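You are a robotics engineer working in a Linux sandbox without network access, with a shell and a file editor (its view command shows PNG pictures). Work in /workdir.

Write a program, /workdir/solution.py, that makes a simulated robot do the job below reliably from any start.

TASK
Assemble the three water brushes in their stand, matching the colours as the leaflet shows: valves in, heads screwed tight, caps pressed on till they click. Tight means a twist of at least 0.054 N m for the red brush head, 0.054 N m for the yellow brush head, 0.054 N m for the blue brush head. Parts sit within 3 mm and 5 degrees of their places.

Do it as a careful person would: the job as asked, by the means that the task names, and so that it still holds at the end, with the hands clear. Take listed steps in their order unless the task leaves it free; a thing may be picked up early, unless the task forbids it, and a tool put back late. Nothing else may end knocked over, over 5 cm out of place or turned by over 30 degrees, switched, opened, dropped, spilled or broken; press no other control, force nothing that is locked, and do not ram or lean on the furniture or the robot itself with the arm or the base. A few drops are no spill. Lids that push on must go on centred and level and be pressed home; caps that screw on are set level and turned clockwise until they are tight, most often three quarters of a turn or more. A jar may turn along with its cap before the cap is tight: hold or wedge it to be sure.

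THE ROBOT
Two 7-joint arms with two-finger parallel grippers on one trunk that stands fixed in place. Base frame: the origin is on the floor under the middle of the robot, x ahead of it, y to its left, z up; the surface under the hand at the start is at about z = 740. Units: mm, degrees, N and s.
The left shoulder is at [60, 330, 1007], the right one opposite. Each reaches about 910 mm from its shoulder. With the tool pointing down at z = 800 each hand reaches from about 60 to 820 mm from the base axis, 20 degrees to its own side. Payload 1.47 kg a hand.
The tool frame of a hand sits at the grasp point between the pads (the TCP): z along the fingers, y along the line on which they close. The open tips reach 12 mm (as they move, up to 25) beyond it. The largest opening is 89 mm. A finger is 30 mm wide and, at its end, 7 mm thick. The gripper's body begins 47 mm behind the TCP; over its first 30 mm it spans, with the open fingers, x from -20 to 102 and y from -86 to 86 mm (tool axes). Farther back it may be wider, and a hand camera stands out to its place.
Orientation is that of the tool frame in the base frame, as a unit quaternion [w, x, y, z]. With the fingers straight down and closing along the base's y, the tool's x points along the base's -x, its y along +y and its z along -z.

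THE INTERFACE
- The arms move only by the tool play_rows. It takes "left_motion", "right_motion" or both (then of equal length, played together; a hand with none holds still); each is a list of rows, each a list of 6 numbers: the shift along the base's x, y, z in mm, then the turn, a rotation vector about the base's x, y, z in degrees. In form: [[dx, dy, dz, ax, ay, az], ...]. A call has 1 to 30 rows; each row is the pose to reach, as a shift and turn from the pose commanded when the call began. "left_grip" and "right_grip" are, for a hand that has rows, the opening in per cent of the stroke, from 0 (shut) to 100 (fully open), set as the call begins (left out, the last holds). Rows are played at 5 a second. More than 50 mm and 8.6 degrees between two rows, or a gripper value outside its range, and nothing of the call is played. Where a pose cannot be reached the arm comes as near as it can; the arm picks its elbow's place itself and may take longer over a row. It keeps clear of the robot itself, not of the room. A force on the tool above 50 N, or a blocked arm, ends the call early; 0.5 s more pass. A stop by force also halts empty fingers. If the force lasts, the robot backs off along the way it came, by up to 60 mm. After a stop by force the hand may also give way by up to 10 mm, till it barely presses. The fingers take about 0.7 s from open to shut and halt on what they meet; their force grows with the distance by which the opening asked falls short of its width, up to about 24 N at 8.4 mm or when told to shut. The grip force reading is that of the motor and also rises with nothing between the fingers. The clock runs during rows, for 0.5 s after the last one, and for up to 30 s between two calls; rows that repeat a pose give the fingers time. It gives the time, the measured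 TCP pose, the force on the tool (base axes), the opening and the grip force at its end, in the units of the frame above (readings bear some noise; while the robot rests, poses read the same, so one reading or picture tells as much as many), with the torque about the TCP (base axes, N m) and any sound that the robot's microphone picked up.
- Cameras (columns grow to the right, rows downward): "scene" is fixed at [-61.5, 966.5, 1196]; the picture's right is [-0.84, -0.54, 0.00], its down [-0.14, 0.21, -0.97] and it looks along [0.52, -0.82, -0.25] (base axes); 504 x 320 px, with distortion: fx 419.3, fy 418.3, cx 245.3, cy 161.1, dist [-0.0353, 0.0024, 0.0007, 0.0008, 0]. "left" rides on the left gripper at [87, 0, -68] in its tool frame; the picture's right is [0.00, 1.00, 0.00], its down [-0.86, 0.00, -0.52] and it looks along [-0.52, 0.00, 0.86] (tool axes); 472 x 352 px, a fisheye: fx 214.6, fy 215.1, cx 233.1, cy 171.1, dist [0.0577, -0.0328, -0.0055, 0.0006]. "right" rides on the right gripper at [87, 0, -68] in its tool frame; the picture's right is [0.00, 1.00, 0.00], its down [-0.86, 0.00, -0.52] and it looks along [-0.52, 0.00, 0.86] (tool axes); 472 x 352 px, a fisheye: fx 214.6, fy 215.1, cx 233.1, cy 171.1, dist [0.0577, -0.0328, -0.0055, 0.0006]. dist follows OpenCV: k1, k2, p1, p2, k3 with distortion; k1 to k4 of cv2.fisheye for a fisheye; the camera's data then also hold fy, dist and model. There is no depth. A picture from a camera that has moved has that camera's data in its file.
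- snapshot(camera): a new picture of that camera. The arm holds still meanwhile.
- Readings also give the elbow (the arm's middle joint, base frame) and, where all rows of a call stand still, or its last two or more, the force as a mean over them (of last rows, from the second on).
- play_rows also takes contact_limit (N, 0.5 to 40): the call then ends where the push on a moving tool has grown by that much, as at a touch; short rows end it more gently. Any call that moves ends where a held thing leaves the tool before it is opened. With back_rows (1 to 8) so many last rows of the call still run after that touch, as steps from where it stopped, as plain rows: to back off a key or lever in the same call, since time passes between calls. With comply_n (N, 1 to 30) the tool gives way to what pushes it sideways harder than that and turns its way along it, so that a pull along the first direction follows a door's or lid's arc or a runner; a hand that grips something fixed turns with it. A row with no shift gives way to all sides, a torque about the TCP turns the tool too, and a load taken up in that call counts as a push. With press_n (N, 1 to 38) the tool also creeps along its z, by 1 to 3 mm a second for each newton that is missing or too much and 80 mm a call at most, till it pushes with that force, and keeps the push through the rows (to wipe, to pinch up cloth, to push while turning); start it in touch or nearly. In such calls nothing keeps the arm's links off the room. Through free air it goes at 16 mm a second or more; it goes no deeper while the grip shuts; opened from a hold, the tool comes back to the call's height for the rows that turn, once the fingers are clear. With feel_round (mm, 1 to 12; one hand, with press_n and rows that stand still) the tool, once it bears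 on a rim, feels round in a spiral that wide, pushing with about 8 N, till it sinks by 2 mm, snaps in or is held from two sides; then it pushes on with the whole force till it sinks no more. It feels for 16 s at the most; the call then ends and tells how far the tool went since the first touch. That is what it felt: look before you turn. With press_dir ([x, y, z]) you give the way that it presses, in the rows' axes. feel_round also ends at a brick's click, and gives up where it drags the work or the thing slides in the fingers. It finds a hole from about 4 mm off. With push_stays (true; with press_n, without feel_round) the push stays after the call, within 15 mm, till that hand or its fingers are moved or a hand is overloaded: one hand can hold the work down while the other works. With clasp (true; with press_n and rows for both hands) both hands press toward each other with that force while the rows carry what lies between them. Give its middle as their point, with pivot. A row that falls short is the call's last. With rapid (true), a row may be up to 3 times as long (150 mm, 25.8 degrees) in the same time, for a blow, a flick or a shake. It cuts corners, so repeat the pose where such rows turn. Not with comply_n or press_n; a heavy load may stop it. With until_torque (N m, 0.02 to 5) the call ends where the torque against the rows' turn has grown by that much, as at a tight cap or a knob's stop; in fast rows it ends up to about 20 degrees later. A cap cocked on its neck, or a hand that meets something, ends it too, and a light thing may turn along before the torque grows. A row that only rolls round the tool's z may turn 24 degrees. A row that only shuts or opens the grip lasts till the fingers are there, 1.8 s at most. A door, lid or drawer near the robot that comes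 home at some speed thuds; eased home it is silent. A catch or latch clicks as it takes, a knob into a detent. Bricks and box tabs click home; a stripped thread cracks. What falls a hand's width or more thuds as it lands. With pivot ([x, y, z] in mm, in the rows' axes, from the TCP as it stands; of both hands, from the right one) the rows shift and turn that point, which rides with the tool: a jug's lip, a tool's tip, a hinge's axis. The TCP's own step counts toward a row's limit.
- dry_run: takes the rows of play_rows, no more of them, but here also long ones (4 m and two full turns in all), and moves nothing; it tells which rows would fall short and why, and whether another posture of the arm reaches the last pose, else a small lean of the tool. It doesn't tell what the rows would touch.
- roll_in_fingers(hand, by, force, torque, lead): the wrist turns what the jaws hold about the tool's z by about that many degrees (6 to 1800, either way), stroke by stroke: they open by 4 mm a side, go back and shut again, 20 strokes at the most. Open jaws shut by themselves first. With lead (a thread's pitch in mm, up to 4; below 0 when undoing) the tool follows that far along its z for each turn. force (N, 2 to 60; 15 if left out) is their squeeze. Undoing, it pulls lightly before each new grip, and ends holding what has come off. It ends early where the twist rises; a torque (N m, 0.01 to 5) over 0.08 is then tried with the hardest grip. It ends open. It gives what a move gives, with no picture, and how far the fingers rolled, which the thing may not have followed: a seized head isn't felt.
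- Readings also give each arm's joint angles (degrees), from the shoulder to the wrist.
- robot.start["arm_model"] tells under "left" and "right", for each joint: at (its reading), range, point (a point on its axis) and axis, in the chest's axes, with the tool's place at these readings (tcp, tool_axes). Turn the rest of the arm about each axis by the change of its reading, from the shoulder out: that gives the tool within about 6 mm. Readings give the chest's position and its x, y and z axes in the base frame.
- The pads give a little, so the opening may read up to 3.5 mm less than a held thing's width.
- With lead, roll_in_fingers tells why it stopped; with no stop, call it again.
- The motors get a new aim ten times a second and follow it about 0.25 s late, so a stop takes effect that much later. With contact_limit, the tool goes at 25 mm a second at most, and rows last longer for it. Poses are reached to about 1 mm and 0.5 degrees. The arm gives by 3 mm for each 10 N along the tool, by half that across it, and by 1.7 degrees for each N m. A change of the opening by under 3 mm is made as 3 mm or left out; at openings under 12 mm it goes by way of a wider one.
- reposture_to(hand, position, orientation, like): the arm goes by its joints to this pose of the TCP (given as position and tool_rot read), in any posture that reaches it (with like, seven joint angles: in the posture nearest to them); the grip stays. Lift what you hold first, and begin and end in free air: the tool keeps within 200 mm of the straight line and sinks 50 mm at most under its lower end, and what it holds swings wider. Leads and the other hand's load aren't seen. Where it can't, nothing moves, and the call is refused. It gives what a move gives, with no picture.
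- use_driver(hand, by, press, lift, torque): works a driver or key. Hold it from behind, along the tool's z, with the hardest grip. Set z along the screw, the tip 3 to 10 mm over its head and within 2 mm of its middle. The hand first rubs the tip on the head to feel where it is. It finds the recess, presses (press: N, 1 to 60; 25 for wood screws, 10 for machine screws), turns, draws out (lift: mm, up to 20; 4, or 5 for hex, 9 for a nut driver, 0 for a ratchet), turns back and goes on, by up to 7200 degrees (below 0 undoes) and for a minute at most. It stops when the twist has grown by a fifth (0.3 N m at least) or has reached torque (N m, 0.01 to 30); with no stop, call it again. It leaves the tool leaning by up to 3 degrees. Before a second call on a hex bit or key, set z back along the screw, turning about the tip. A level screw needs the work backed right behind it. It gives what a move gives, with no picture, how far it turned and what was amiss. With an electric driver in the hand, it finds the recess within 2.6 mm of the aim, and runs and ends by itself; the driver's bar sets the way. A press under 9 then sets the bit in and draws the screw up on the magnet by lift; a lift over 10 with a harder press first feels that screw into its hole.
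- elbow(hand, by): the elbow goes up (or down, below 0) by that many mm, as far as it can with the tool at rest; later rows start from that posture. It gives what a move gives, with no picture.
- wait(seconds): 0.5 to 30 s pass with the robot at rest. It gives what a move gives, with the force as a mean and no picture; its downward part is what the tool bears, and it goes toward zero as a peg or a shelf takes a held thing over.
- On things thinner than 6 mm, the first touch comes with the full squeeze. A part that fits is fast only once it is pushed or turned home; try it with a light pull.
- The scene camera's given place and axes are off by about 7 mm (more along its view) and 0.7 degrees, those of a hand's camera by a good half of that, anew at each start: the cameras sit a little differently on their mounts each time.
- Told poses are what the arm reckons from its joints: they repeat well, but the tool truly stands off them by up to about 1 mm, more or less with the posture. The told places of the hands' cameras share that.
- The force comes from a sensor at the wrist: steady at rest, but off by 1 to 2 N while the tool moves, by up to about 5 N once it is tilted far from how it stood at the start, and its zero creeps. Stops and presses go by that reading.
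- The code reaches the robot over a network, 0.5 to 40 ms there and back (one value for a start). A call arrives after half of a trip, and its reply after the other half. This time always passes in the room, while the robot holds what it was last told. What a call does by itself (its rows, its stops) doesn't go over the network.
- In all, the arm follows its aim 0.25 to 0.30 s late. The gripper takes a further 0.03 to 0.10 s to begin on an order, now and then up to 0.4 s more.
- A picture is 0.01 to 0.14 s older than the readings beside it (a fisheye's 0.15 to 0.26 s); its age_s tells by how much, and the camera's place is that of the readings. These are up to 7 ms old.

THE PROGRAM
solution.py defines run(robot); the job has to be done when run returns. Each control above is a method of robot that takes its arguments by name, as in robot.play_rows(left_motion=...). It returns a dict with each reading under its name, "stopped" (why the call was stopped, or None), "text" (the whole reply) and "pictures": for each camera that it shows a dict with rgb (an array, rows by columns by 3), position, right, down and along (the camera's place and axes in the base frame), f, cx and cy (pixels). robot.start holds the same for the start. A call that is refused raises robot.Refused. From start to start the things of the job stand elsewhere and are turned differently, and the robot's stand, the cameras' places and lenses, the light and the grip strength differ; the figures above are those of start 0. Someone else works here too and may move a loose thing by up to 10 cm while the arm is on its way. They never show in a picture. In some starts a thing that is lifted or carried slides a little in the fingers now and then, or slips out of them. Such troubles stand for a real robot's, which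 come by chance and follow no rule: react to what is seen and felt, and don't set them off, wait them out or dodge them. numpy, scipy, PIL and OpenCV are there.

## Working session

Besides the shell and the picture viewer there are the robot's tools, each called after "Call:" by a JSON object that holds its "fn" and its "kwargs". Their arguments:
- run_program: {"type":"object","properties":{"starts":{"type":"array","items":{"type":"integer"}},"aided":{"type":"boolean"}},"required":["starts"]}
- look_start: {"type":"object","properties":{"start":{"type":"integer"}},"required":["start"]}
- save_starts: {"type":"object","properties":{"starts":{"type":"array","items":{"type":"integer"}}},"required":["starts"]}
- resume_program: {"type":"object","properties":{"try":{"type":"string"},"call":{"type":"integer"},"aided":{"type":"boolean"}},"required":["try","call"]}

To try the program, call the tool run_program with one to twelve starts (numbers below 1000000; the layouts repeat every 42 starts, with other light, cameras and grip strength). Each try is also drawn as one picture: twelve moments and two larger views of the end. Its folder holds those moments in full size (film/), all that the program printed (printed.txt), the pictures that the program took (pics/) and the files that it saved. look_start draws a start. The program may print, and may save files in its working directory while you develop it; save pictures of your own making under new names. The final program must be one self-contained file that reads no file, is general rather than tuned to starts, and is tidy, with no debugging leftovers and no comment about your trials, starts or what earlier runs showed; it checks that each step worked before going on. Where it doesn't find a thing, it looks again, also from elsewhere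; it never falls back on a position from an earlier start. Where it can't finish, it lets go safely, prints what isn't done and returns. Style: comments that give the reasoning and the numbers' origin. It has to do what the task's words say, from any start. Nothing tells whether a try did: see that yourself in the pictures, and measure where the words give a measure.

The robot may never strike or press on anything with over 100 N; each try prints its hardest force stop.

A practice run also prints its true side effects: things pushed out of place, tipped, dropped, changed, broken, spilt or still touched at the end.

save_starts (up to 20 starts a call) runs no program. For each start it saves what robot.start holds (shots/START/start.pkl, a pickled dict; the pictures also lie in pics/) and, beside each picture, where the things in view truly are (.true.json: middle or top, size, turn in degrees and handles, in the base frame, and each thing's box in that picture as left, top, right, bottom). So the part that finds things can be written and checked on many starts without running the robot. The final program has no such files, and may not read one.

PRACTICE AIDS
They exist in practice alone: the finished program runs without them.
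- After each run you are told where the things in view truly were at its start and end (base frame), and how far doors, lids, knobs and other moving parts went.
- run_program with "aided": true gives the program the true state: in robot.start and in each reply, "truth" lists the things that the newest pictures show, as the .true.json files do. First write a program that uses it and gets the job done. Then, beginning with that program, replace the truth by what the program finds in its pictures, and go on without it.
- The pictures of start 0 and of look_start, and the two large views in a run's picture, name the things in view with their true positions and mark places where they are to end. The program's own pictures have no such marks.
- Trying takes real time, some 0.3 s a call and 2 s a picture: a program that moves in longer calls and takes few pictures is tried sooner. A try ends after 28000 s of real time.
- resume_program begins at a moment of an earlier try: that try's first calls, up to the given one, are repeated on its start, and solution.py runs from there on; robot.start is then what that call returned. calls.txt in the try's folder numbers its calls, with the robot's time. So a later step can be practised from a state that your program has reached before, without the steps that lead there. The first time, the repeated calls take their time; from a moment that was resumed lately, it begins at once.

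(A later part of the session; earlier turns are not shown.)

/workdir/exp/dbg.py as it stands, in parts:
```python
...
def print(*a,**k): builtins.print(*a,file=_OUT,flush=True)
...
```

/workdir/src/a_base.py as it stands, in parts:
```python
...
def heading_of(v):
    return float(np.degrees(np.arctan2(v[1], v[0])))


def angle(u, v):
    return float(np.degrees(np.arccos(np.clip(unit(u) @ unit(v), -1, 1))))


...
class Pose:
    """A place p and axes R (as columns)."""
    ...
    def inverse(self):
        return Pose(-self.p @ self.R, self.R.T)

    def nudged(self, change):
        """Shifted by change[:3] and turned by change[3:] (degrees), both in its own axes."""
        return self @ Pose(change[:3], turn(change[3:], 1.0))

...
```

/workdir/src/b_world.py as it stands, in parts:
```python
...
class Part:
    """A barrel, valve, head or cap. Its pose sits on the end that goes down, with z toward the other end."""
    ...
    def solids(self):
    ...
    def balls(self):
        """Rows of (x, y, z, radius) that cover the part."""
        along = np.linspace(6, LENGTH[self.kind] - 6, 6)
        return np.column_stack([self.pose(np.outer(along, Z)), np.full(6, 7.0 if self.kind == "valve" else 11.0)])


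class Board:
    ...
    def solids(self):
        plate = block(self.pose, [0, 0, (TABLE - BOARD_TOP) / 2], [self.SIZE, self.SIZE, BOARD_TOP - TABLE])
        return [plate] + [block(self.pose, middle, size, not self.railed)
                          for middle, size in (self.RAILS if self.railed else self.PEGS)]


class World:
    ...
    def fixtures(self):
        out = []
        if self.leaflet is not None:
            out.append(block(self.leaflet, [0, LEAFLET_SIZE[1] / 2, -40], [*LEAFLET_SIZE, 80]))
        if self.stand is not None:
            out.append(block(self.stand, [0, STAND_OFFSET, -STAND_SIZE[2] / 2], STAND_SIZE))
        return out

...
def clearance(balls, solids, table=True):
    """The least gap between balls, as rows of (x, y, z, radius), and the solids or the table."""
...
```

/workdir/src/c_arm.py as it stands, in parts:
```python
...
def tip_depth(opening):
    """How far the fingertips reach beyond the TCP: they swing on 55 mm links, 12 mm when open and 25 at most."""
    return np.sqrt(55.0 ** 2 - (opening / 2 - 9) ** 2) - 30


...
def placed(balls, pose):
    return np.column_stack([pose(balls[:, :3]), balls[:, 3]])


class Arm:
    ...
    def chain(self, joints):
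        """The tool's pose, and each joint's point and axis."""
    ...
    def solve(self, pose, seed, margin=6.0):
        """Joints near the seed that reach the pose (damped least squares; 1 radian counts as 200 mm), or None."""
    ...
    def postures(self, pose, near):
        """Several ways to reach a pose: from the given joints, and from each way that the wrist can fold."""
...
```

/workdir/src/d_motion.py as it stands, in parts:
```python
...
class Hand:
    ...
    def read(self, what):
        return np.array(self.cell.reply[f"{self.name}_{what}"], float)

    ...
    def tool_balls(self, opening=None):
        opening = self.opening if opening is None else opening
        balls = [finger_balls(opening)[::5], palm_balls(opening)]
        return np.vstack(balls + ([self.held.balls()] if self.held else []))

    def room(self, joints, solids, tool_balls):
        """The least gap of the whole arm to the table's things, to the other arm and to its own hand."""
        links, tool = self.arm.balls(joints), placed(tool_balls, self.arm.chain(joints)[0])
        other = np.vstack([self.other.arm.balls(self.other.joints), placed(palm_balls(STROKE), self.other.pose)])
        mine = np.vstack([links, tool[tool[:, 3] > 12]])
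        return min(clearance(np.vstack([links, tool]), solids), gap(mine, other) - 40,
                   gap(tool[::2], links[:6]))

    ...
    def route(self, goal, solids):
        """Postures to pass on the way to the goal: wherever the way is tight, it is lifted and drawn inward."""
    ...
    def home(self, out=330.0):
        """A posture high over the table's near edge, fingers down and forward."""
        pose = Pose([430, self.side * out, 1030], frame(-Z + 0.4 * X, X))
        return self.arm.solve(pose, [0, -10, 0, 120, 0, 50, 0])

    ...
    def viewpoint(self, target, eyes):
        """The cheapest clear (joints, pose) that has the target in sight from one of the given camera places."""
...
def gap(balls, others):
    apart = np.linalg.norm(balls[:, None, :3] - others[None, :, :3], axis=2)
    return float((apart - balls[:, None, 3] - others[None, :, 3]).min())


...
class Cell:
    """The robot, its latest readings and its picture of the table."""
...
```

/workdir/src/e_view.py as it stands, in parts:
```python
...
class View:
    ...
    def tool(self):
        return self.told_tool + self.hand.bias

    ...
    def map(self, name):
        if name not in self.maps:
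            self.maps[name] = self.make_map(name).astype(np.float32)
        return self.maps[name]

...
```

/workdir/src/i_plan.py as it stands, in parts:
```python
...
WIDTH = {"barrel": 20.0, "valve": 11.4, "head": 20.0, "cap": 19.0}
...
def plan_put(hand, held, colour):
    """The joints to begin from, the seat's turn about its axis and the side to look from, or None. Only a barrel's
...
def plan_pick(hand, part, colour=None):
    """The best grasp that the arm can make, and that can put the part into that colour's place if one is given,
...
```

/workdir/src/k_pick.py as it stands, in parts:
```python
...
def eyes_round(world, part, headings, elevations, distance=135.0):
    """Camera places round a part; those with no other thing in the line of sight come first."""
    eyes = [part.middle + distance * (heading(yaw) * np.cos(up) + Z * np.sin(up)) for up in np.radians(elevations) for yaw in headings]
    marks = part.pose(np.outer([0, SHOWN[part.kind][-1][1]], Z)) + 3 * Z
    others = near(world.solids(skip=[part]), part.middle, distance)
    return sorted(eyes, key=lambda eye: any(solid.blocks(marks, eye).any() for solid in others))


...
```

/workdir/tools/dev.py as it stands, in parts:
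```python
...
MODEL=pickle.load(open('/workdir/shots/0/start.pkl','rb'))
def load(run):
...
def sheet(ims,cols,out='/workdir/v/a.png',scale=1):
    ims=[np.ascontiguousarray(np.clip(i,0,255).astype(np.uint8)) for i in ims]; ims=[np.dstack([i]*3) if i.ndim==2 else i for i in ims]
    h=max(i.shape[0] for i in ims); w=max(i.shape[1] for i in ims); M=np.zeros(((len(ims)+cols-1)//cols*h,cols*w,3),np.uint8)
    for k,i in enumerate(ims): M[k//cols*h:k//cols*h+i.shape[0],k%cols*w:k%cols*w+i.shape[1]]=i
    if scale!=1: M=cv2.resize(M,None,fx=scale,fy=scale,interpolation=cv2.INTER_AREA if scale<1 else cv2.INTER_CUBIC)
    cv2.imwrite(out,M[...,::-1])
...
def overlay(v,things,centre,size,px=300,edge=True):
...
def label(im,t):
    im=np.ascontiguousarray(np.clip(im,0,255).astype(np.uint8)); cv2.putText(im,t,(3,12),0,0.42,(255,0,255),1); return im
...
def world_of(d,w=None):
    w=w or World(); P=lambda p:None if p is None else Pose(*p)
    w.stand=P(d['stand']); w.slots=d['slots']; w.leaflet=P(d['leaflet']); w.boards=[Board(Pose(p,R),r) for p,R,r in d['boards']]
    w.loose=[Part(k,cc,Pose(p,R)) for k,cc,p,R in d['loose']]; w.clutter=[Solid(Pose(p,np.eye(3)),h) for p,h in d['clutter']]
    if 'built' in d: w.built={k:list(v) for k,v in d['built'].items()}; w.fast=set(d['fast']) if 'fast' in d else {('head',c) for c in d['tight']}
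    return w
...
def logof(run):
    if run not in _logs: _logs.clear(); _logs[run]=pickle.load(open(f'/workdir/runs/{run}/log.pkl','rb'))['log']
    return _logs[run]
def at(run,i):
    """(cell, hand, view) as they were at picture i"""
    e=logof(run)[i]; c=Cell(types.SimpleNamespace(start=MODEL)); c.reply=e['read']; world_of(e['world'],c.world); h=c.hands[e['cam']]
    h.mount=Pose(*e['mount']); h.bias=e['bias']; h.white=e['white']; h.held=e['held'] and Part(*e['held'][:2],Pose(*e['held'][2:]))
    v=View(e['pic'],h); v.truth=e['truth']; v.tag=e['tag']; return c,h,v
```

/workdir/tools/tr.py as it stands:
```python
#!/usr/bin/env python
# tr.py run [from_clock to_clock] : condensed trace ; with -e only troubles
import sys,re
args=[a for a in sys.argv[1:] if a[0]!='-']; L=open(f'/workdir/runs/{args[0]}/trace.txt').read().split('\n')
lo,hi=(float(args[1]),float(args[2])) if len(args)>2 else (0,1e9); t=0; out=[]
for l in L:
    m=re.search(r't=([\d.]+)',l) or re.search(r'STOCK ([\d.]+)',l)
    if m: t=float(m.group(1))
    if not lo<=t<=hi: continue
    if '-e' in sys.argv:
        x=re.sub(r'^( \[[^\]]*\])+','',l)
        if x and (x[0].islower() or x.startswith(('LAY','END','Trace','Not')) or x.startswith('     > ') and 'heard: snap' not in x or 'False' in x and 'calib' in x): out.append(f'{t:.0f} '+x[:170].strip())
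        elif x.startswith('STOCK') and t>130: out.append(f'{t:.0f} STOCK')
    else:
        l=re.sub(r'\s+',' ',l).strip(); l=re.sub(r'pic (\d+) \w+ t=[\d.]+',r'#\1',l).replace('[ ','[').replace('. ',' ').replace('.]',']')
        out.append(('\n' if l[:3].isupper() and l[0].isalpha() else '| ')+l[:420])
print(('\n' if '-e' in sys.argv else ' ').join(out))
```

```bash
cd /workdir && cat > tools/t.sh <<'E'
#!/bin/sh
# t.sh run from to : short trace
/workdir/tools/tr.py "$@" | sed -E 's/sight_brush fit ([0-9.]+) \[[^]]*\]/st \1/g; s/ w [0-9.]+//g; s/touch (feel_in|press) //g; s/\| stopped in[^|]*//; s/pick fit ([0-9.]+) \[[^]]*\]/pf \1/' | cut -c1-${W:-620}
E
chmod +x tools/t.sh; tools/t.sh 020_start3 1400 1520; echo; tools/t.sh 020_start3 330 470
```

```text
| [100 0.02] [100! 0.01] [84 0.01] [87 0.02] [90 0.02] [93 0.03] [96 0.03] [99 0.02] [102 0.03] [105 0.02] [108 0.02] [111 0.03] [100! 0.01] [-17 0.01] [-14 0.02] [-11 0.03] [-8 0.03] [-5 0.02] [-2 0.03] [1 0.03] [4 0.03] [7 0.04] [10 0.02] [100 0.03] [100! 0.01] [0 0.02] [3 0.02] [6 0.03] [9 0.03] [12 0.03] [15 0.02] [18 0.03] [21 0.03] [24 0.03] [27 0.02] [100! 0.01] [-88 0.02] [-85 0.02] [-82 0.03] [-79 0.03] [-76 0 | > reposture_to 1444.7 stopped (right hand): the force on the tool passed its limit at 56 N (the readings are from after the stop); the commanded pose is now the measured one | the right hand was 
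EXAMINE blue head right t=1444.7 [443 -315 750] | #164 | #165 | examined blue head [443.2 -315.8 750.2] [0.54 -0.84 -0 ] err [1 -0.2 0.2] tilt 90/90 
PICK blue head right t=1466.5 pitch 80 side 1 tip [-4.5 12 ] open 29.0 merit 1.22 tilt 10 | #166 | pf 0.83 | picked 
PUT blue head blue t=1497.2 | #167 | held 0.51 [-0 0.3 -0.05] 0.4 err [-0.3 0.1 0.5] tilt 0/0 | st 0.51 | brush 0.76 [552.5 55 850.1] | #168 | held 0.50 [-0 0.2 -0.05] 0.4 err [-0.6 1 0.5] tilt 1/0 | st 0.27 | brush 0.57 [552.7 55 850 ] | home [534.8 62.6 860.1] | lim 3 at [535.3 63.1 866.7] short [0.5 0.5 11.6] F [-0.9 -0.2 2.2] | lim 6 at [534.7 63.3 865.2] short [-0.1 0.7 7.1] F [-2.6 0 0.6] | in True 
SCREW blue t=1519.8

| #35 | held 0.96 [0 0.3 0.1] 0.6 err [-0.7 0.1 0.1] tilt 1/1 | st 0.97 | brush 0.77 [506.9 -50.5 850 ] | #36 | held 0.99 [0 -0.1 -0.2] 0.4 err [-0.8 -0 -0 ] tilt 1/0 | st 0.96 | brush 0.67 [506.9 -51.1 849.8] | home [504.3 -49 876.3] | lim 3 at [504.6 -49.1 876 ] short [0.3 -0.1 4.7] F [-0.1 -0.2 0.2] | in True 
PRESS valve red t=345.4 | #37 | st 0.98 | brush 0.82 [507.1 -51 850 ] | over left [507.1 -50.8 886.3] [('barrel', [507.0, -51.0, 799.0], 0), ('valve', [507.0, -51.0, 851.0], 0)] | lim 2 at [506.9 -50.5 886.4] short [-0.2 0.3 5.1] F [-0.6 0.3 0.3] | lim 6 at [507.1 -51 886.3] short [-0 -0.2 15 ] F [-0.3 0.1 0.6] 
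EXAMINE valve left t=358.2 [680 125 754] | #38 | #39 | examined valve [677.2 125.9 754.4] [0.76 -0.22 0.62] err [-4.3 1.3 2.1] tilt 52/0 
PICK valve left t=368.0 pitch 70 side 1 tip [-7.5 26 ] open 20.4 merit 1.01 tilt 18 | #40 | pf 0.56 | picked 
PUT valve yellow t=382.7 | #41 | held 0.32 [0 -1 0.3] 1.0 err [-2.2 2.4 -1.6] tilt 1/52 | st 1.00 | brush 0.72 [528.8 1.3 850 ] | #42 | held 0.62 [0 -0.2 0.1] 0.1 err [-2.7 1.5 -2.2] tilt 0/51 | st 1.00 | brush 0.69 [528.3 1.5 850 ] | home [514.7 11.8 874.7] | lim 3 at [515.5 11.8 878.1] short [0.8 -0 8.4] F [-0.1 0.1 0.7] | in True 
PRESS valve yellow t=403.7 | #43 | st 0.98 | brush 0.37 [529.4 0.5 850 ] | over left [528.9 0.5 886.3] [('barrel', [529.0, 1.0, 799.0], 0)] | there is no valve in the yellow brush | #44 | #45 | #46 | #47 | #48 | #49 
STOCK 441.4 stand [528 1 776] boards 2 clutter 18 ['valve [697 -95 746]', 'blue head [443 -316 750]', 'red cap [663 -299 759]', 'valve [682 342 746]', 'blue cap [649 -215 758]', 'yellow head [552 -236 759]', 'red head [643 -368 750]', 'yellow cap [671 -126 759]'] 
EXAMINE valve right t=441.4 [697 -95 746] | #50 | #51 | the valve doesn't look like one from near | #52
```

```bash
cd /workdir && grep -n -B7 -A3 "56 N" runs/020_start3/trace.txt | sed -E 's/( \[-?[0-9]+!? -?[0-9.]+\]){6,}/ [..]/' | cut -c1-330; awk '$2>1432 && $2<1447' runs/020_start3/calls.txt; grep -h -o -E "( \[-?[0-9]+!? -?[0-9.]+\])+" runs/020_start[1-5]/trace.txt | sed -E 's/\[-?[0-9]+! /!/g; s/\[100 /S/g; s/\[-?[0-9]+ //g; s/\]//g; s/0\.//g' | cut -c1-260
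```

```text
369-   in True
370-SCREW yellow t=1319.7
371-  pic 163 upright_over t=1328.1
372-     sight_brush fit 1.00 [528.7   1.3 776. ]
373-     brush 0.62 [528.4   0.8 850. ]
374-   over right [528.7   1.3 872.6] [('valve', [528.0, 1.0, 851.0], 0), ('barrel', [528.0, 0.0, 799.0], 0), ('head', [528.0, 0.0, 874.0], 0)]
375- [..]EXAMINE blue head right t=1439.9 [ 443. -315.  750.]
376:     > reposture_to 1444.7 stopped (right hand): the force on the tool passed its limit at 56 N (the readings are from after the stop); the commanded pose is now the measured one
377-the right hand was held up on its way
378-EXAMINE blue head right t=1444.7 [ 443. -315.  750.]
379-  pic 164 examine t=1460.9
920 1432.3 s play_rows
921 1433.2 s play_rows
922 1434.2 s play_rows
923 1435.1 s play_rows
924 1436.0 s play_rows
925 1437.0 s play_rows
926 1437.9 s play_rows
927 1438.8 s play_rows
928 1439.9 s play_rows
929 1441.3 s play_rows
930 1444.7 s reposture_to
931 1445.6 s play_rows
 S02 S02 S01 S02 S02 !00 01 01 08 10 11 15
 S02 S02 S02 S01 S02 !00 01 01 09 10 11 13
 S00 S01 S00 S01 S00 !-08 -02 -01 -01 04 09 09 23
 S01 S01 S01 S-01 S00 !00 00 01 07 09 09 10 18
 S02 S01 S01 S01 S01 !-04 00 00 02 08 09 10 10 26
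 !00 02 01 03 02 01 02 01 02 02 02 !02 02 02 02 02 02 02 01 03 02 02 S02 S01 S02 !01 02 02 02 03 02 03 02 02 02 03 !01 02 02 08 08 10 10 11 16
 S02 !01 01 02 02 03 03 02 03 02 02 03 !01 01 02 03 03 02 03 03 03 04 02 S03 !01 02 02 03 03 03 02 03 03 03 02 !01 02 02 03 03 03 02 03 03 03 03 !02 03 06 08 09 10 11 12 11 23
 !02 02 02 03 04 04 03 03 03 03 04 S03 S03 !02 02 02 03 04 03 03 03 03 04 04 S04 !03 04 08 09 10 10 11 13 16
 S01 S01 S01 S01 S00 !-05 00 00 01 08 09 09 17
 S00 S01 S01 S00 S01 !-01 -01 02 07 08 09 09 26
 S01 S01 S01 S01 S01 !00 00 02 08 09 09 10 17
 S05 !02 04 04 04 05 05 05 05 04 05 05 S05 !03 03 04 04 05 05 06 05 05 05 05 !04 04 06 05 05 04 05 05 05 06 04 S06 !02 03 05 09 10 13 13 15 15 14 26
 !04 04 06 05 06 05 05 06 06 05 05 S05 !04 05 04 06 05 05 05 05 05 04 05 S05 !04 04 05 05 05 05 05 05 05 06 05 !04 03 09 11 13 13 13 12 21
```

```bash
cd /workdir && export OMP_NUM_THREADS=1 && cat > /tmp/a.py <<'E'
exec(open('/workdir/tools/dev.py').read())
def setq(c,h,q):
    t=h.arm.chain(q)[0]; r=dict(c.reply); n=h.name
    r[n+'_joint angles']=list(q); r[n+'_position']=list(t.p); x,y,z,w=Rotation.from_matrix(t.R).as_quat(); r[n+'_tool_rot']=[w,x,y,z]; c.reply=r
c,h,v=at('020_start3',163); w=c.world; w.fast.add(('head','yellow'))
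print(h.joints,h.pose.p, h.arm.chain(h.joints)[0].p)
p=Pose([528.7,1.3,962.6],h.pose.nudged([0,0,0,0,0,-61]).R); q=h.arm.solve(p,h.joints); print(q)
setq(c,h,q); c.reply['right_width']=0.0
part=[p for p in w.loose if str(p)=='blue head'][0]
back = heading_of(h.arm.points[0] - part.middle)
g,pose=h.viewpoint(part.middle, eyes_round(w, part, back + np.array([180, 90, -90, 0]), [85, 70]))
print('goal',g,pose.p,pose.axis)
way=h.route(g,w.solids()); print(way)
for a,b in zip(way,way[1:]):
  for s in np.linspace(0,1,11):
    j=a+s*(b-a); print(round(s,1),h.arm.chain(j)[0].p,round(h.room(j,w.solids(),h.tool_balls())))
c2,h2,v2=at('020_start3',164); print(h2.joints,h2.pose.p,h2.pose.axis)
E
python /tmp/a.py; ls runs/020_start3/film
```

```text
[ -5.2  28.1  51.5  89.2 -22.4  73.5  14.2] [528.5   0.4 976.1] [528.79   0.11 976.02]
[-11.54  33.95  61.68  90.11 -30.54  74.31 -41.88]
goal [-79.79  14.8   68.26 138.17 -14.62  43.23 -90.55] [ 449.23 -395.32  809.8 ] [-0.09  0.08 -0.99]
[array([-11.54,  33.95,  61.68,  90.11, -30.54,  74.31, -41.88]), array([-79.79,  14.8 ,  68.26, 138.17, -14.62,  43.23, -90.55])]
0.0 [528.7   1.3 962.6] 40
0.1 [540.13 -39.08 950.91] 37
0.2 [547.54 -80.47 938.07] 38
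0.3 [ 550.78 -122.51  924.18] 64
0.4 [ 549.7  -164.78  909.36] 85
0.5 [ 544.2  -206.85  893.76] 87
0.6 [ 534.19 -248.21  877.52] 103
0.7 [ 519.63 -288.34  860.82] 88
0.8 [ 500.54 -326.65  843.84] 69
0.9 [ 477.01 -362.51  826.77] 48
1.0 [ 449.24 -395.27  809.83] 18
[  49.9    9.2  -53.9  139.9 -158.3  -22.8  157.7] [ 386.3 -315.8  799.3] [ 0.23  0.   -0.97]
00_0s.png
01_52s.png
02_120s.png
03_190s.png
04_293s.png
05_454s.png
06_637s.png
07_839s.png
08_1034s.png
09_1271s.png
10_1568s.png
11_1843s.png
```

```bash
cd /workdir && export OMP_NUM_THREADS=1 && grep -A0 "EXAMINE blue head right t=1439" runs/020_start3/trace.txt | tail -c 260; tools/t.sh 020_start3 1270 1330 | cut -c1-400; python - <<'E'
exec(open('/workdir/tools/dev.py').read())
for i in range(156,170):
    e=logof('020_start3')[i]; print(i,e['tag'],e['cam'],e['read']['clock'],e['read']['right_joint angles'],e['read']['right_position'],e['read']['left_position'],[(t['centre'],t['yaw']) for t in e['truth'] if t['name']=='water brush stand'])
E
ls runs/020_start3/pics | head -5; sed -n 925,940p runs/020_start3/calls.txt
```

```text
 0.02] [-85 0.02] [-82 0.03] [-79 0.03] [-76 0.03] [-73 0.02] [-70 0.03] [-67 0.03] [-64 0.03] [-61 0.03] [100! 0.02] [13 0.03] [16 0.06] [19 0.08] [22 0.09] [25 0.10] [28 0.11] [31 0.12] [34 0.11] [37 0.23]EXAMINE blue head right t=1439.9 [ 443. -315.  750.]
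| [100! 0.00] [25 0.02] [28 0.01] [31 0.03] [34 0.02] [37 0.01] [40 0.02] [43 0.01] [46 0.02] [49 0.02] [52 0.02] [100! 0.02] [-0 0.02] [3 0.02] [6 0.02] [9 0.02] [12 0.02] [15 0.02] [18 0.01] [21 0.03] [24 0.02] [27 0.02] [100 0.02] [100 0.01] [100 0.02] [100! 0.01] [-24 0.02] [-21 0.02] [-18 0.02] [-15 0.03] [-12 0.02] [-9 0.03] [-6 0.02] [-3 0.02] [-0 0.02] [3 0.03] [100! 0.01] [-80 0.02] [-77 
PICK yellow head right t=1284.7 pitch 70 side 1 tip [-1.5 10 ] open 29.0 merit 1.24 tilt 20 | #160 | pf 0.91 | picked 
PUT yellow head yellow t=1296.9 | #161 | held 0.48 [-0 0.3 -0.15] 0.3 err [0.4 0.4 -0.1] tilt 0/0 | st 1.00 | brush 0.88 [527.9 1.4 850 ] | #162 | held 0.48 [-0 -0 0.05] 0.1 err [-0 -0.1 0.2] tilt 0/0 | st 1.00 | brush 0.69 [527.9 1.3 850 ] | home [506.7 4.3 862.9] | lim 3 at [507.1 4.4 862.7] short [0.4 0.1 4.8] F [-0.8 -0.6 1.3] | in True 
SCREW yellow t=1319.7 | #163 | st 1.00 | brush 0.62 [528.4 0.8 850 ] | over right [528.7 1.3 872.6] [('valve', [528.0, 1.0, 851.0], 0), ('barrel', [528.0, 0.0, 799.0], 0), ('head', [528.0, 0.0, 874.0], 0)]
156 put right 1158.9 [25.6, 25.4, 0.6, 154.6, -11.0, -70.0, -0.2] [490.1, -63.2, 894.1] [431.2, 519.2, 1030.2] [([532.0, -1.0, 758.0], 67.0)]
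157 upright_over right 1175.5 [15.4, 11.2, 18.2, 102.3, -3.7, 67.1, 2.7] [507.3, -50.2, 976.0] [431.2, 519.2, 1030.2] [([532.0, -1.0, 758.0], 67.0)]
158 examine right 1280.8 [-10.5, 20.4, 11.3, 116.1, 0.3, 48.8, -90.2] [557.5, -315.6, 819.5] [431.2, 519.3, 1030.2] [([532.0, -1.0, 758.0], 67.0)]
159 examine right 1284.7 [9.6, 28.3, 7.8, 101.5, -23.7, 69.3, -55.9] [560.3, -255.2, 832.5] [431.2, 519.2, 1030.2] [([532.0, -1.0, 758.0], 67.0)]
160 pick right 1289.1 [11.1, 23.1, 7.9, 109.0, -23.5, 60.8, -45.4] [552.8, -232.1, 835.4] [431.2, 519.2, 1030.2] [([532.0, -1.0, 758.0], 67.0)]
161 put right 1305.5 [17.3, 25.3, 49.8, 125.3, -102.2, 78.3, 137.5] [466.2, 52.4, 908.8] [431.3, 519.2, 1030.2] [([532.0, -1.0, 758.0], 67.0)]
162 put right 1310.7 [11.1, 23.0, 46.1, 129.3, -108.6, 71.3, 140.2] [506.8, 3.9, 893.0] [431.2, 519.2, 1030.2] [([532.0, -1.0, 758.0], 67.0)]
163 upright_over right 1328.1 [-5.2, 28.1, 51.5, 89.2, -22.4, 73.5, 14.2] [528.5, 0.4, 976.2] [431.2, 519.3, 1030.2] [([532.0, -1.0, 758.0], 67.0)]
164 examine right 1460.9 [49.9, 9.2, -53.9, 139.9, -158.3, -22.8, 157.7] [386.3, -315.8, 799.4] [431.2, 519.2, 1030.2] [([542.0, 0.0, 758.0], 74.0)]
165 examine right 1466.5 [111.7, 36.6, -88.3, 157.1, -154.0, 2.0, 141.0] [379.3, -327.5, 787.0] [431.2, 519.2, 1030.2] [([542.0, 0.0, 758.0], 74.0)]
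166 pick right 1489.5 [8.3, 1.7, -10.3, 140.0, 12.3, 44.8, 45.9] [444.9, -318.7, 825.7] [431.2, 519.3, 1030.2] [([542.0, 0.0, 758.0], 74.0)]
167 put right 1504.7 [82.6, 31.7, -18.1, 114.1, -78.5, 74.5, 142.9] [470.6, 40.8, 897.4] [431.2, 519.2, 1030.2] [([542.0, 0.0, 758.0], 74.0)]
168 put right 1510.1 [78.0, 40.1, -20.9, 102.6, -79.1, 68.8, 139.0] [534.4, 62.6, 890.4] [431.2, 519.0, 1030.2] [([542.0, 0.0, 758.0], 74.0)]
169 upright_over right 1531.2 [25.9, 31.7, 17.5, 73.5, -9.4, 76.2, 5.1] [550.0, 53.0, 976.0] [431.2, 519.0, 1030.2] [([542.0, 0.0, 758.0], 74.0)]
000_left.json
000_left.png
000_right.json
000_right.png
000_scene.json
925 1437.0 s play_rows
926 1437.9 s play_rows
927 1438.8 s play_rows
928 1439.9 s play_rows
929 1441.3 s play_rows
930 1444.7 s reposture_to
931 1445.6 s play_rows
932 1451.2 s reposture_to
933 1452.2 s reposture_to
934 1454.0 s reposture_to
935 1458.9 s reposture_to
936 1459.9 s reposture_to
937 1460.9 s wait
938 1460.9 s snapshot
939 1463.2 s reposture_to
940 1464.3 s reposture_to
```

```bash
cd /workdir && export OMP_NUM_THREADS=1 && sed -i 's/0,0,0,0,0,-61/0,0,0,0,0,37/' /tmp/a.py && python /tmp/a.py
```

```text
[ -5.2  28.1  51.5  89.2 -22.4  73.5  14.2] [528.5   0.4 976.1] [528.79   0.11 976.02]
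[ -0.58  26.32  44.64  90.94 -19.11  70.52  49.19]
goal [  46.68    8.92  -49.68  139.47 -161.    -22.71  160.8 ] [ 386.   -315.77  798.88] [ 0.23 -0.   -0.97]
[array([ -0.58,  26.32,  44.64,  90.94, -19.11,  70.52,  49.19]), array([  58.37,    4.16,  -58.57,  136.06, -168.86,  -23.77,  169.  ]), array([  46.68,    8.92,  -49.68,  139.47, -161.  ,  -22.71,  160.8 ])]
0.0 [528.69   1.29 962.6 ] 40
0.1 [588.36 -40.43 948.26] 68
0.2 [634.4  -71.93 953.2 ] 101
0.3 [663.45 -91.49 964.31] 99
0.4 [ 674.49 -103.12  970.48] 96
0.5 [ 668.08 -113.8   965.11] 87
0.6 [ 645.35 -130.54  946.89] 81
0.7 [ 607.32 -158.17  918.83] 79
0.8 [ 555.04 -198.32  886.67] 98
0.9 [ 490.16 -249.6   857.09] 88
1.0 [ 415.75 -308.64  836.21] 54
0.0 [ 415.75 -308.64  836.21] 54
0.1 [ 413.   -309.39  832.59] 52
0.2 [ 410.21 -310.13  828.94] 49
0.3 [ 407.37 -310.86  825.25] 46
0.4 [ 404.48 -311.59  821.54] 44
0.5 [ 401.54 -312.3   817.81] 41
0.6 [ 398.54 -313.    814.05] 38
0.7 [ 395.5  -313.69  810.28] 36
0.8 [ 392.4  -314.35  806.49] 34
0.9 [ 389.26 -314.99  802.69] 33
1.0 [ 386.05 -315.61  798.89] 32
[  49.9    9.2  -53.9  139.9 -158.3  -22.8  157.7] [ 386.3 -315.8  799.3] [ 0.23  0.   -0.97]
```

```bash
cd /workdir && export OMP_NUM_THREADS=1 && cat >> tools/dev.py <<'E'
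def setq(c,h,q):
    t=h.arm.chain(q)[0]; r=dict(c.reply); n=h.name
    r[n+'_joint angles']=list(q); r[n+'_position']=list(t.p); x,y,z,w=Rotation.from_matrix(t.R).as_quat(); r[n+'_tool_rot']=[w,x,y,z]; c.reply=r
def describe(g):
    t=g.held.pose.inverse(); tip=t([0,0,tip_depth(WIDTH[g.held.kind])]); a=g.held.pose.axis
    return f"pitch {angle(a,-Z):.0f} side {np.sign(a[0]+1e-6):.0f} tip {tip[1:]} open {g.opening} merit {g.merit:.2f} tilt {angle(g.tool.axis,-Z):.0f}"
def snap(run,i):
    """cell as it was at the i-th trouble"""
    e=pickle.load(open(f'/workdir/runs/{run}/log.pkl','rb'))['snaps'][i]; c=Cell(types.SimpleNamespace(start=MODEL)); c.reply=e['read']; world_of(e['world'],c.world)
    for n,h in c.hands.items():
        d=e[n]; h.bias=d['bias']; h.mount=Pose(*d['mount']); h.held=d['held'] and Part(*d['held'][:2],Pose(*d['held'][2:]))
    print(e['what'],e['read']['clock']); return c
E
cat > /tmp/a.py <<'E'
exec(open('/workdir/tools/dev.py').read())
c,h,v=at('020_start0',28); w=c.world
part=[p for p in w.loose if str(p)=='yellow barrel'][0]
g,j=plan_pick(h,part,'yellow'); w.loose.remove(part); h.held=g.held
setq(c,h,h.arm.solve(g.tool+70*Z,h.joints)); c.reply['left_width']=20.
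j,yaw,aside=plan_put(h,h.held,'yellow'); print(h.joints,j,yaw,aside)
S=w.solids(); B=h.tool_balls()
print(h.room(h.joints,S,B),h.room(j,S,B))
t=h.arm.chain(j)[0]
for up in range(0,140,15):
    q=h.arm.solve(t+up*Z,j); tool=placed(B,h.arm.chain(q)[0]); links=h.arm.balls(q)
    print(up,np.abs(q-j).max().round(1),h.room(q,S,B),clearance(tool,S),clearance(links,S),gap(tool[::2],links[:6]))
E
python /tmp/a.py
```

```text
[ 18.53  36.23 -14.47  83.65   8.05  81.28  -4.23] [119.23  40.81 -63.64 126.73 -64.66  36.83 136.91] 180.0 -1.0
61.75722703977606 28.772929185235178
0 0.0 28.772929185235178 28.772929185235178 198.89999999999998 305.63924525087145
15 2.3 28.780547226326533 28.780547226326533 198.89999999999998 304.7436869670729
30 4.6 30.164036812897884 30.164036812897884 198.89999999999998 304.10075136180694
45 6.9 33.85447558713116 33.85447558713116 198.89999999999998 303.7010161609957
60 9.2 40.619071686952374 40.619071686952374 198.89999999999998 303.5297936903296
75 11.5 50.272046937168014 50.272046937168014 198.89999999999998 303.6853154249022
90 13.8 61.8097278849597 61.8097278849597 198.89999999999998 304.0267250676664
105 16.2 74.4247388131059 74.4247388131059 198.89999999999998 304.59658487553895
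120 18.6 87.69089030233653 87.69089030233653 198.89999999999998 305.38391389878745
135 21.0 101.35828255453994 101.35828255453994 198.89999999999998 306.3792675685767
```

```bash
cd /workdir && export OMP_NUM_THREADS=1 && cat >> /tmp/a.py <<'E'
print('---')
for s in np.linspace(0,1,21):
    q=h.joints+s*(j-h.joints); P=h.arm.chain(q)[0]; print(round(s,2),P.p.round(),P.axis,round(h.room(q,S,B)),round(clearance(placed(B,P),S)),round(clearance(placed(B,P),w.fixtures()[:1],False)))
try: print(h.route(j,S))
except Trouble as t: print(t)
print(h.home())
try: print(h.route(h.home(),S))
except Trouble as t: print(t)
setq(c,h,h.home())
try: print(h.route(j,S))
except Trouble as t: print(t)
print(h.arm.postures(t if False else h.arm.chain(j)[0],h.joints))
E
python /tmp/a.py | sed -n '/---/,$p'
```

```text
---
0.0 [591. 256. 858.] [-0.34  0.04 -0.94] 62 62 60
0.05 [586. 249. 848.] [-0.32  0.14 -0.94] 55 55 60
0.1 [582. 243. 839.] [-0.29  0.24 -0.92] 46 46 60
0.15 [578. 236. 833.] [-0.25  0.34 -0.91] 39 39 60
0.2 [576. 228. 830.] [-0.2   0.43 -0.88] 34 34 60
0.25 [574. 219. 827.] [-0.14  0.5  -0.85] 30 30 60
0.3 [572. 210. 827.] [-0.07  0.57 -0.82] 26 26 60
0.35 [571. 199. 828.] [ 0.01  0.62 -0.78] 23 23 60
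0.4 [570. 186. 830.] [ 0.09  0.66 -0.74] 20 20 60
0.45 [568. 172. 833.] [ 0.18  0.69 -0.7 ] 19 19 60
0.5 [566. 157. 837.] [ 0.27  0.7  -0.66] 20 20 60
0.55 [562. 140. 841.] [ 0.36  0.7  -0.62] 20 20 60
0.6 [558. 123. 846.] [ 0.44  0.69 -0.58] 14 14 60
0.65 [552. 104. 851.] [ 0.53  0.66 -0.54] 7 7 60
0.7 [544.  85. 855.] [ 0.6   0.62 -0.5 ] -4 -4 60
0.75 [535.  66. 860.] [ 0.67  0.58 -0.46] 4 4 60
0.8 [524.  46. 864.] [ 0.74  0.52 -0.43] 9 9 60
0.85 [511.  27. 868.] [ 0.79  0.46 -0.4 ] 5 5 60
0.9 [496.   8. 871.] [ 0.84  0.39 -0.38] -3 -3 60
0.95 [480.  -9. 874.] [ 0.88  0.31 -0.36] 8 8 60
1.0 [462. -25. 876.] [ 0.91  0.24 -0.34] 29 29 60
the left hand finds no clear way
[ -0.   -38.47  -0.01 147.43   0.    49.24  -0.01]
[array([ 18.53,  36.23, -14.47,  83.65,   8.05,  81.28,  -4.23]), array([ -0.  , -38.47,  -0.01, 147.43,   0.  ,  49.24,  -0.01])]
the left hand finds no clear way
[array([-46.05, -76.48, 102.83, 132.16,   6.42,  17.23,  87.93]), array([ 79.7 ,  22.44, -18.25, 125.07, -84.96,  60.77, 143.68]), array([ 75.99,  48.64,  -7.14, 102.94,  99.18, -65.88, -31.14]), array([ 55.73,  21.63,   7.82, 124.99, -90.27,  69.02, 143.99]), array([112.36,  72.51, -63.37,  95.18, 161.  , -37.21, -71.5 ]), array([ 54.52,  50.29,  18.81, 103.15,  85.57, -81.  , -30.31])]
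```

```bash
cd /workdir && export OMP_NUM_THREADS=1 && for s in 1 2 3 4 5; do echo "== $s"; W=330 tools/t.sh 020_start$s | grep -E "^(EXAMINE valve|PICK valve|LAY valve|STOCK)" | sed -E "s/'(red|blue|yellow) \w+ \[[^]]*\]',? ?//g; s/boards 2 clutter [0-9]+//; s/stand \[[^]]*\]//; s/(\| #[0-9]+ ){4,}/| .. /; s/examined valve//; s/the valve //" | awk '!/^STOCK/ || /valve/' | cut -c1-190; done
```

```text
== 1
STOCK 70.9   ['valve [667 181 762]', '
EXAMINE valve left t=273.7 [666 180 761] | #32 | #33 |  [666.2 180.8 762.5] [0 0 1] err [-0.8 -1.2 0.5] tilt 0/0 
PICK valve left t=286.0 pitch 0 side 1 tip [0 11] open 20.4 merit 1.13 tilt 0 | #34 | pf 0.79 | picked 
EXAMINE valve left t=332.6 [728 185 762] | #38 | #39 |  [728.6 185.1 762.4] [-0 0 1] err [-0.4 -0.9 0.4] tilt 0/0 
PICK valve left t=343.8 pitch 0 side 1 tip [-3 11] open 20.4 merit 1.10 tilt 0 | #40 | pf 0.92 | picked 
EXAMINE valve left t=390.4 [697 387 753] | #44 | #45 |  [698.5 388 746.3] [0.47 0.42 -0.77] err [0.6 -0.9 -3.2] tilt 141/0 | the fingers find no hold on 
EXAMINE valve left t=405.5 [699 388 746] | #46 | #47 | doesn't look like one from near | .. 
STOCK 475.6   ['valve [480 -455 748]'] 
EXAMINE valve right t=475.6 [480 -455 748] | the right hand finds no clear way | .. 
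STOCK 565.7   ['valve [697 387 753]'] 
EXAMINE valve left t=565.7 [697 387 753] | #76 | #77 |  [694.5 386.2 754.4] [0.67 0.27 0.69] err [-3.9 -2.3 2 ] tilt 46/0 
PICK valve left t=593.9 pitch 80 side 1 tip [-6 26] open 20.4 merit 0.93 tilt 37 | #78 | pf 0.46 | picked 
STOCK 707.3   ['valve [658 -103 755]', ] 
EXAMINE valve right t=707.3 [658 -103 755] | #96 | #97 |  [657.3 -103.8 755.7] [0.37 0.93 -0 ] err [-0.4 -0.6 0.7] tilt 90/90 
PICK valve right t=732.2 pitch 90 side 1 tip [0.75 14 ] open 15.4 merit 0.54 tilt 22 | #98 | pf 0.84 | isn't between the fingers | .. 
STOCK 810.1   ['valve [660 -104 755]', ] 
EXAMINE valve right t=810.1 [660 -104 755] | #113 | #114 |  [660.1 -103.8 754.9] [0.4 0.92 0 ] err [-0.7 -0.6 -0.1] tilt 90/90 
PICK valve right t=834.7 pitch 70 side 1 tip [6 3] open 20.4 merit 0.40 tilt 23 | #115 | pf 0.74 | picked 
LAY valve t=854.0 | touch lay_down lim 2 at [421.3 -160.1 775.4] short [-0.1 -0.1 6.6] F [-0.7 -0.3 0.7] 
EXAMINE valve right t=865.4 [420 -160 746] | #116 | #117 |  [419.4 -159.2 746.7] [-1 -0.02 -0 ] err [0.4 -0.2 0.7] tilt 90/90 
PICK valve right t=876.4 pitch 90 side 1 tip [-3.75 26 ] open 20.4 merit 0.99 tilt 0 | #118 | pf 0.99 | picked 
== 2
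STOCK 67.9   ['valve [728 327 761]', '
EXAMINE valve left t=287.2 [609 134 761] | #32 | #33 |  [609.2 134.3 762.1] [0 0 1] err [0.2 0.3 0.1] tilt 0/0 
PICK valve left t=298.0 pitch 0 side 1 tip [0 11] open 20.4 merit 1.13 tilt 0 | #34 | pf 0.69 | picked 
EXAMINE valve left t=344.9 [728 327 761] | #38 | #39 |  [728.1 327.3 762.4] [-0 -0 1] err [0.1 0.3 0.4] tilt 0/0 
PICK valve left t=353.5 pitch 0 side 1 tip [3 11] open 20.4 merit 1.10 tilt 0 | #40 | pf 0.74 | picked 
EXAMINE valve left t=402.5 [537 220 747] | #44 | #45 |  [535.5 215.9 754.6] [0.05 0.7 0.71] err [-0.6 -3.5 2.2] tilt 44/0 
PICK valve left t=412.5 pitch 0 side 1 tip [-9 11] open 20.4 merit 1.02 tilt 44 | #46 | pf 0.00 | has moved | .. 
STOCK 447.1   ['valve [537 220 746]'] 
EXAMINE valve left t=447.1 [537 220 746] | #53 | #54 | doesn't look like one from near | .. 
STOCK 528.8   ['valve [481 -502 747]'] 
EXAMINE valve right t=528.8 [481 -502 747] | #69 | #70 | doesn't look like one from near | .. 
STOCK 624.3   ['valve [536 220 754]'] 
EXAMINE valve left t=624.3 [536 220 754] | #85 | #86 |  [536 218.1 753 ] [-0 0 1] err [0 0.1 -0 ] tilt 0/0 
PICK valve left t=651.4 pitch 0 side 1 tip [0 11] open 20.4 merit 1.05 tilt 0 | #87 | pf 0.70 | picked 
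== 3
STOCK 67.2   ['valve [682 342 746]', 'valve [680 126 753]', 'yellow 
EXAMINE valve left t=296.3 [615 138 762] | #32 | #33 |  [614.7 138.2 761.9] [0 0 1] err [-0.3 0.2 -0.1] tilt 0/0 
PICK valve left t=309.1 pitch 0 side 1 tip [3 11] open 20.4 merit 1.10 tilt 0 | #34 | pf 0.73 | picked 
EXAMINE valve left t=358.2 [680 125 754] | #38 | #39 |  [677.2 125.9 754.4] [0.76 -0.22 0.62] err [-4.3 1.3 2.1] tilt 52/0 
PICK valve left t=368.0 pitch 70 side 1 tip [-7.5 26 ] open 20.4 merit 1.01 tilt 18 | #40 | pf 0.56 | picked 
STOCK 441.4   ['valve [697 -95 746]', 'valve [682 342 746]', ] 
EXAMINE valve right t=441.4 [697 -95 746] | #50 | #51 | doesn't look like one from near | .. 
STOCK 525.6   ['valve [682 342 746]', 'valve [697 -95 746]'] 
EXAMINE valve right t=525.6 [697 -95 746] | #66 | #67 |  [697 -95.2 746.4] [0.97 -0.22 0 ] err [0 0.2 0.4] tilt 90/90 
PICK valve right t=553.4 pitch 90 side 1 tip [-3 26] open 20.4 merit 0.93 tilt 0 | #68 | pf 1.00 | picked 
EXAMINE valve left t=616.3 [682 342 746] | #72 | #73 | doesn't look like one from near | .. 
STOCK 651.7   ['valve [483 -504 751]'] 
EXAMINE valve right t=651.7 [483 -504 751] | #80 | isn't where it was | .. 
STOCK 731.5   ['valve [682 342 746]'] 
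EXAMINE valve left t=731.5 [682 342 746] | #95 | #96 | doesn't look like one from near | .. 
STOCK 820.9   ['valve [633 -341 748]'] 
EXAMINE valve right t=820.9 [633 -341 748] | #111 | #112 | doesn't look like one from near | .. 
STOCK 908.8   ['valve [682 342 746]'] 
EXAMINE valve left t=908.8 [682 342 746] | #127 | #128 |  [682.1 342 746.2] [0.02 -1 0 ] err [0.1 -0 0.2] tilt 90/90 
PICK valve left t=937.9 pitch 70 side 1 tip [2.25 5 ] open 20.4 merit 1.21 tilt 20 | #129 | pf 0.38 | picked 
LAY valve t=954.1 | touch lay_down lim 2 at [419.6 199.8 771.3] short [-0 -0.2 6.2] F [-0.3 0.6 -0.1] 
EXAMINE valve left t=965.2 [420 200 746] | #130 | #131 | doesn't look like one from near | .. 
STOCK 1042.4   ['valve [420 200 746]'] 
EXAMINE valve left t=1042.4 [420 200 746] | #146 | #147 |  [419.9 199.6 745.9] [-1 0.02 0 ] err [-0.1 -0.4 -0.1] tilt 90/90 
PICK valve left t=1065.7 pitch 90 side 1 tip [-3 26] open 20.4 merit 0.97 tilt 0 | #148 | pf 0.93 | picked 
== 4
STOCK 69.7   ['valve [654 449 746]', 'valve [803 311 746]', 'yellow ca
STOCK 264.4   ['valve [802 311 746]', 'valve [654 449 746]', 'valve [
EXAMINE valve left t=429.0 [654 449 746] | #49 | #50 |  [653.9 448.9 746.3] [-0.23 -0.97 0 ] err [-0.6 0.8 0.3] tilt 90/90 
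PICK valve left t=438.2 pitch 90 side 1 tip [-3 26] open 20.4 merit 0.98 tilt 0 | #51 | pf 0.99 | picked 
EXAMINE valve left t=495.1 [802 311 746] | #55 | #56 |  [802.1 310.7 746.1] [0.89 -0.46 0 ] err [-0.7 -0.4 0.1] tilt 90/90 
PICK valve left t=508.2 pitch 120 side 1 tip [4.5 24 ] open 20.4 merit 0.75 tilt 30 | #57 | pf 0.96 | picked 
LAY valve t=524.1 | touch lay_down lim 2 at [421.8 200.1 773 ] short [0.1 0.1 6.3] F [0.3 0.7 0.3] 
EXAMINE valve left t=540.2 [420 200 746] | #58 | #59 |  [420.1 203.1 746.5] [-1 0.02 -0 ] err [0.1 0.1 0.5] tilt 90/90 
PICK valve left t=552.0 pitch 90 side 1 tip [-3 26] open 20.4 merit 0.98 tilt 0 | #60 | pf 0.99 | picked 
EXAMINE valve right t=612.0 [482 -452 751] | #64 | isn't where it was | .. 
STOCK 645.5   ['valve [608 254 762]'] 
EXAMINE valve left t=645.5 [608 254 762] | #71 | #72 |  [607.7 253.5 761.8] [-0 -0 1] err [-0.3 0.5 -0.2] tilt 0/0 
PICK valve left t=668.7 pitch 0 side 1 tip [3 11] open 20.4 merit 1.10 tilt 0 | #73 | pf 0.73 | picked 
== 5
STOCK 66.8   ['valve [845 204 744]', 'valve [633 372 761]', 'valve [6
EXAMINE valve left t=317.1 [665 178 762] | #35 | #36 |  [665.5 178.1 761.7] [0 0 1] err [0.5 0.1 -0.3] tilt 0/0 
PICK valve left t=329.1 pitch 0 side 1 tip [0 11] open 20.4 merit 1.13 tilt 0 | #37 | pf 0.68 | picked 
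EXAMINE valve left t=377.3 [633 372 762] | #41 | #42 |  [633 371.9 762.3] [-0 -0 1] err [1 -0.1 0.3] tilt 0/0 
PICK valve left t=385.5 pitch 0 side 1 tip [6 11] open 20.4 merit 1.08 tilt 0 | #43 | pf 0.67 | picked 
EXAMINE valve left t=435.1 [845 204 744] | #47 | #48 |  [844.1 204.4 746.8] [-0.54 -0.84 0 ] err [0.1 0.1 0.8] tilt 90/90 
PICK valve left t=444.4 pitch 90 side 1 tip [0.75 7 ] open 15.4 merit 0.51 tilt 22 | #49 | pf 1.00 | isn't between the fingers | .. 
STOCK 484.4   ['valve [853 198 747]', ] 
EXAMINE valve left t=484.4 [853 198 747] | #56 | #57 | doesn't look like one from near | .. 
STOCK 575.8   ['valve [638 -73 748]'] 
EXAMINE valve right t=575.8 [638 -73 748] | #72 | #73 | doesn't look like one from near | .. 
STOCK 662.4   ['valve [673 -74 751]'] 
EXAMINE valve right t=662.4 [673 -74 751] | #88 | #89 | isn't where it was | .. 
STOCK 750.9   ['valve [853 198 746]'] 
EXAMINE valve left t=750.9 [853 198 746] | #104 | #105 |  [853.1 198.8 746.4] [-0.55 -0.84 0 ] err [0.2 0.5 0.4] tilt 90/90 | the fingers find no hold on 
EXAMINE valve left t=779.6 [853 199 746] | #106 | #107 |  [854.7 200.2 743.9] [-0.56 -0.83 0 ] err [1.8 1.9 -2.1] tilt 90/90 | the fingers find no hold on | .. 
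STOCK 855.4   ['valve [530 -450 752]'] 
EXAMINE valve right t=855.4 [530 -450 752] | #122 | #123 | isn't where it was | .. 
STOCK 945.4   ['valve [854 198 746]'] 
EXAMINE valve left t=945.4 [854 198 746] | #138 | #139 |  [849.6 202.2 746.4] [-0.87 -0.49 0 ] err [-2.6 3.1 0.4] tilt 90/90 | the fingers find no hold on 
EXAMINE valve left t=984.0 [850 202 746] | #140 | #141 |  [851.8 198.1 751 ] [0.76 0.65 0 ] err [-3.7 -3.2 5 ] tilt 90/90 
PICK valve left t=994.8 pitch 90 side 1 tip [-2.25 29 ] open 15.4 merit 0.16 tilt 32 | #142 | pf 0.29 | has moved | .. 
STOCK 1060.7   ['valve [853 198 746]'] 
EXAMINE valve left t=1060.7 [853 198 746] | #157 | #158 |  [850.3 201.5 746.3] [-0.82 -0.57 0 ] err [-2.1 2.7 0.3] tilt 90/90 | the fingers find no hold on 
```

```bash
cd /workdir && export OMP_NUM_THREADS=1 && cat > /tmp/a.py <<'E'
exec(open('/workdir/tools/dev.py').read())
cases=[(1,44,(697,388,751)),(1,46,(697,388,751)),(2,44,(536,218,751)),(2,53,(536,218,751)),(3,38,(680,125,751)),(3,50,(697,-95,746)),(3,72,(682,342,746)),(3,130,(420,200,746)),(5,56,(853,198,746)),(5,138,(853,198,746))]
ims=[]
for s,i,p in cases:
    for k in (i,i+1):
        c,h,v=at(f'020_start{s}',k); p=np.array(p,float)
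        ims.append(label(overlay(v,[],p,60,170),f'{s}/{k}'))
        v.maps['rgb']=np.dstack([v.map('dark')*255]*3); ims.append(overlay(v,[],p,60,170))
sheet(ims,8)
E
python /tmp/a.py
```

```text
(no output)
```

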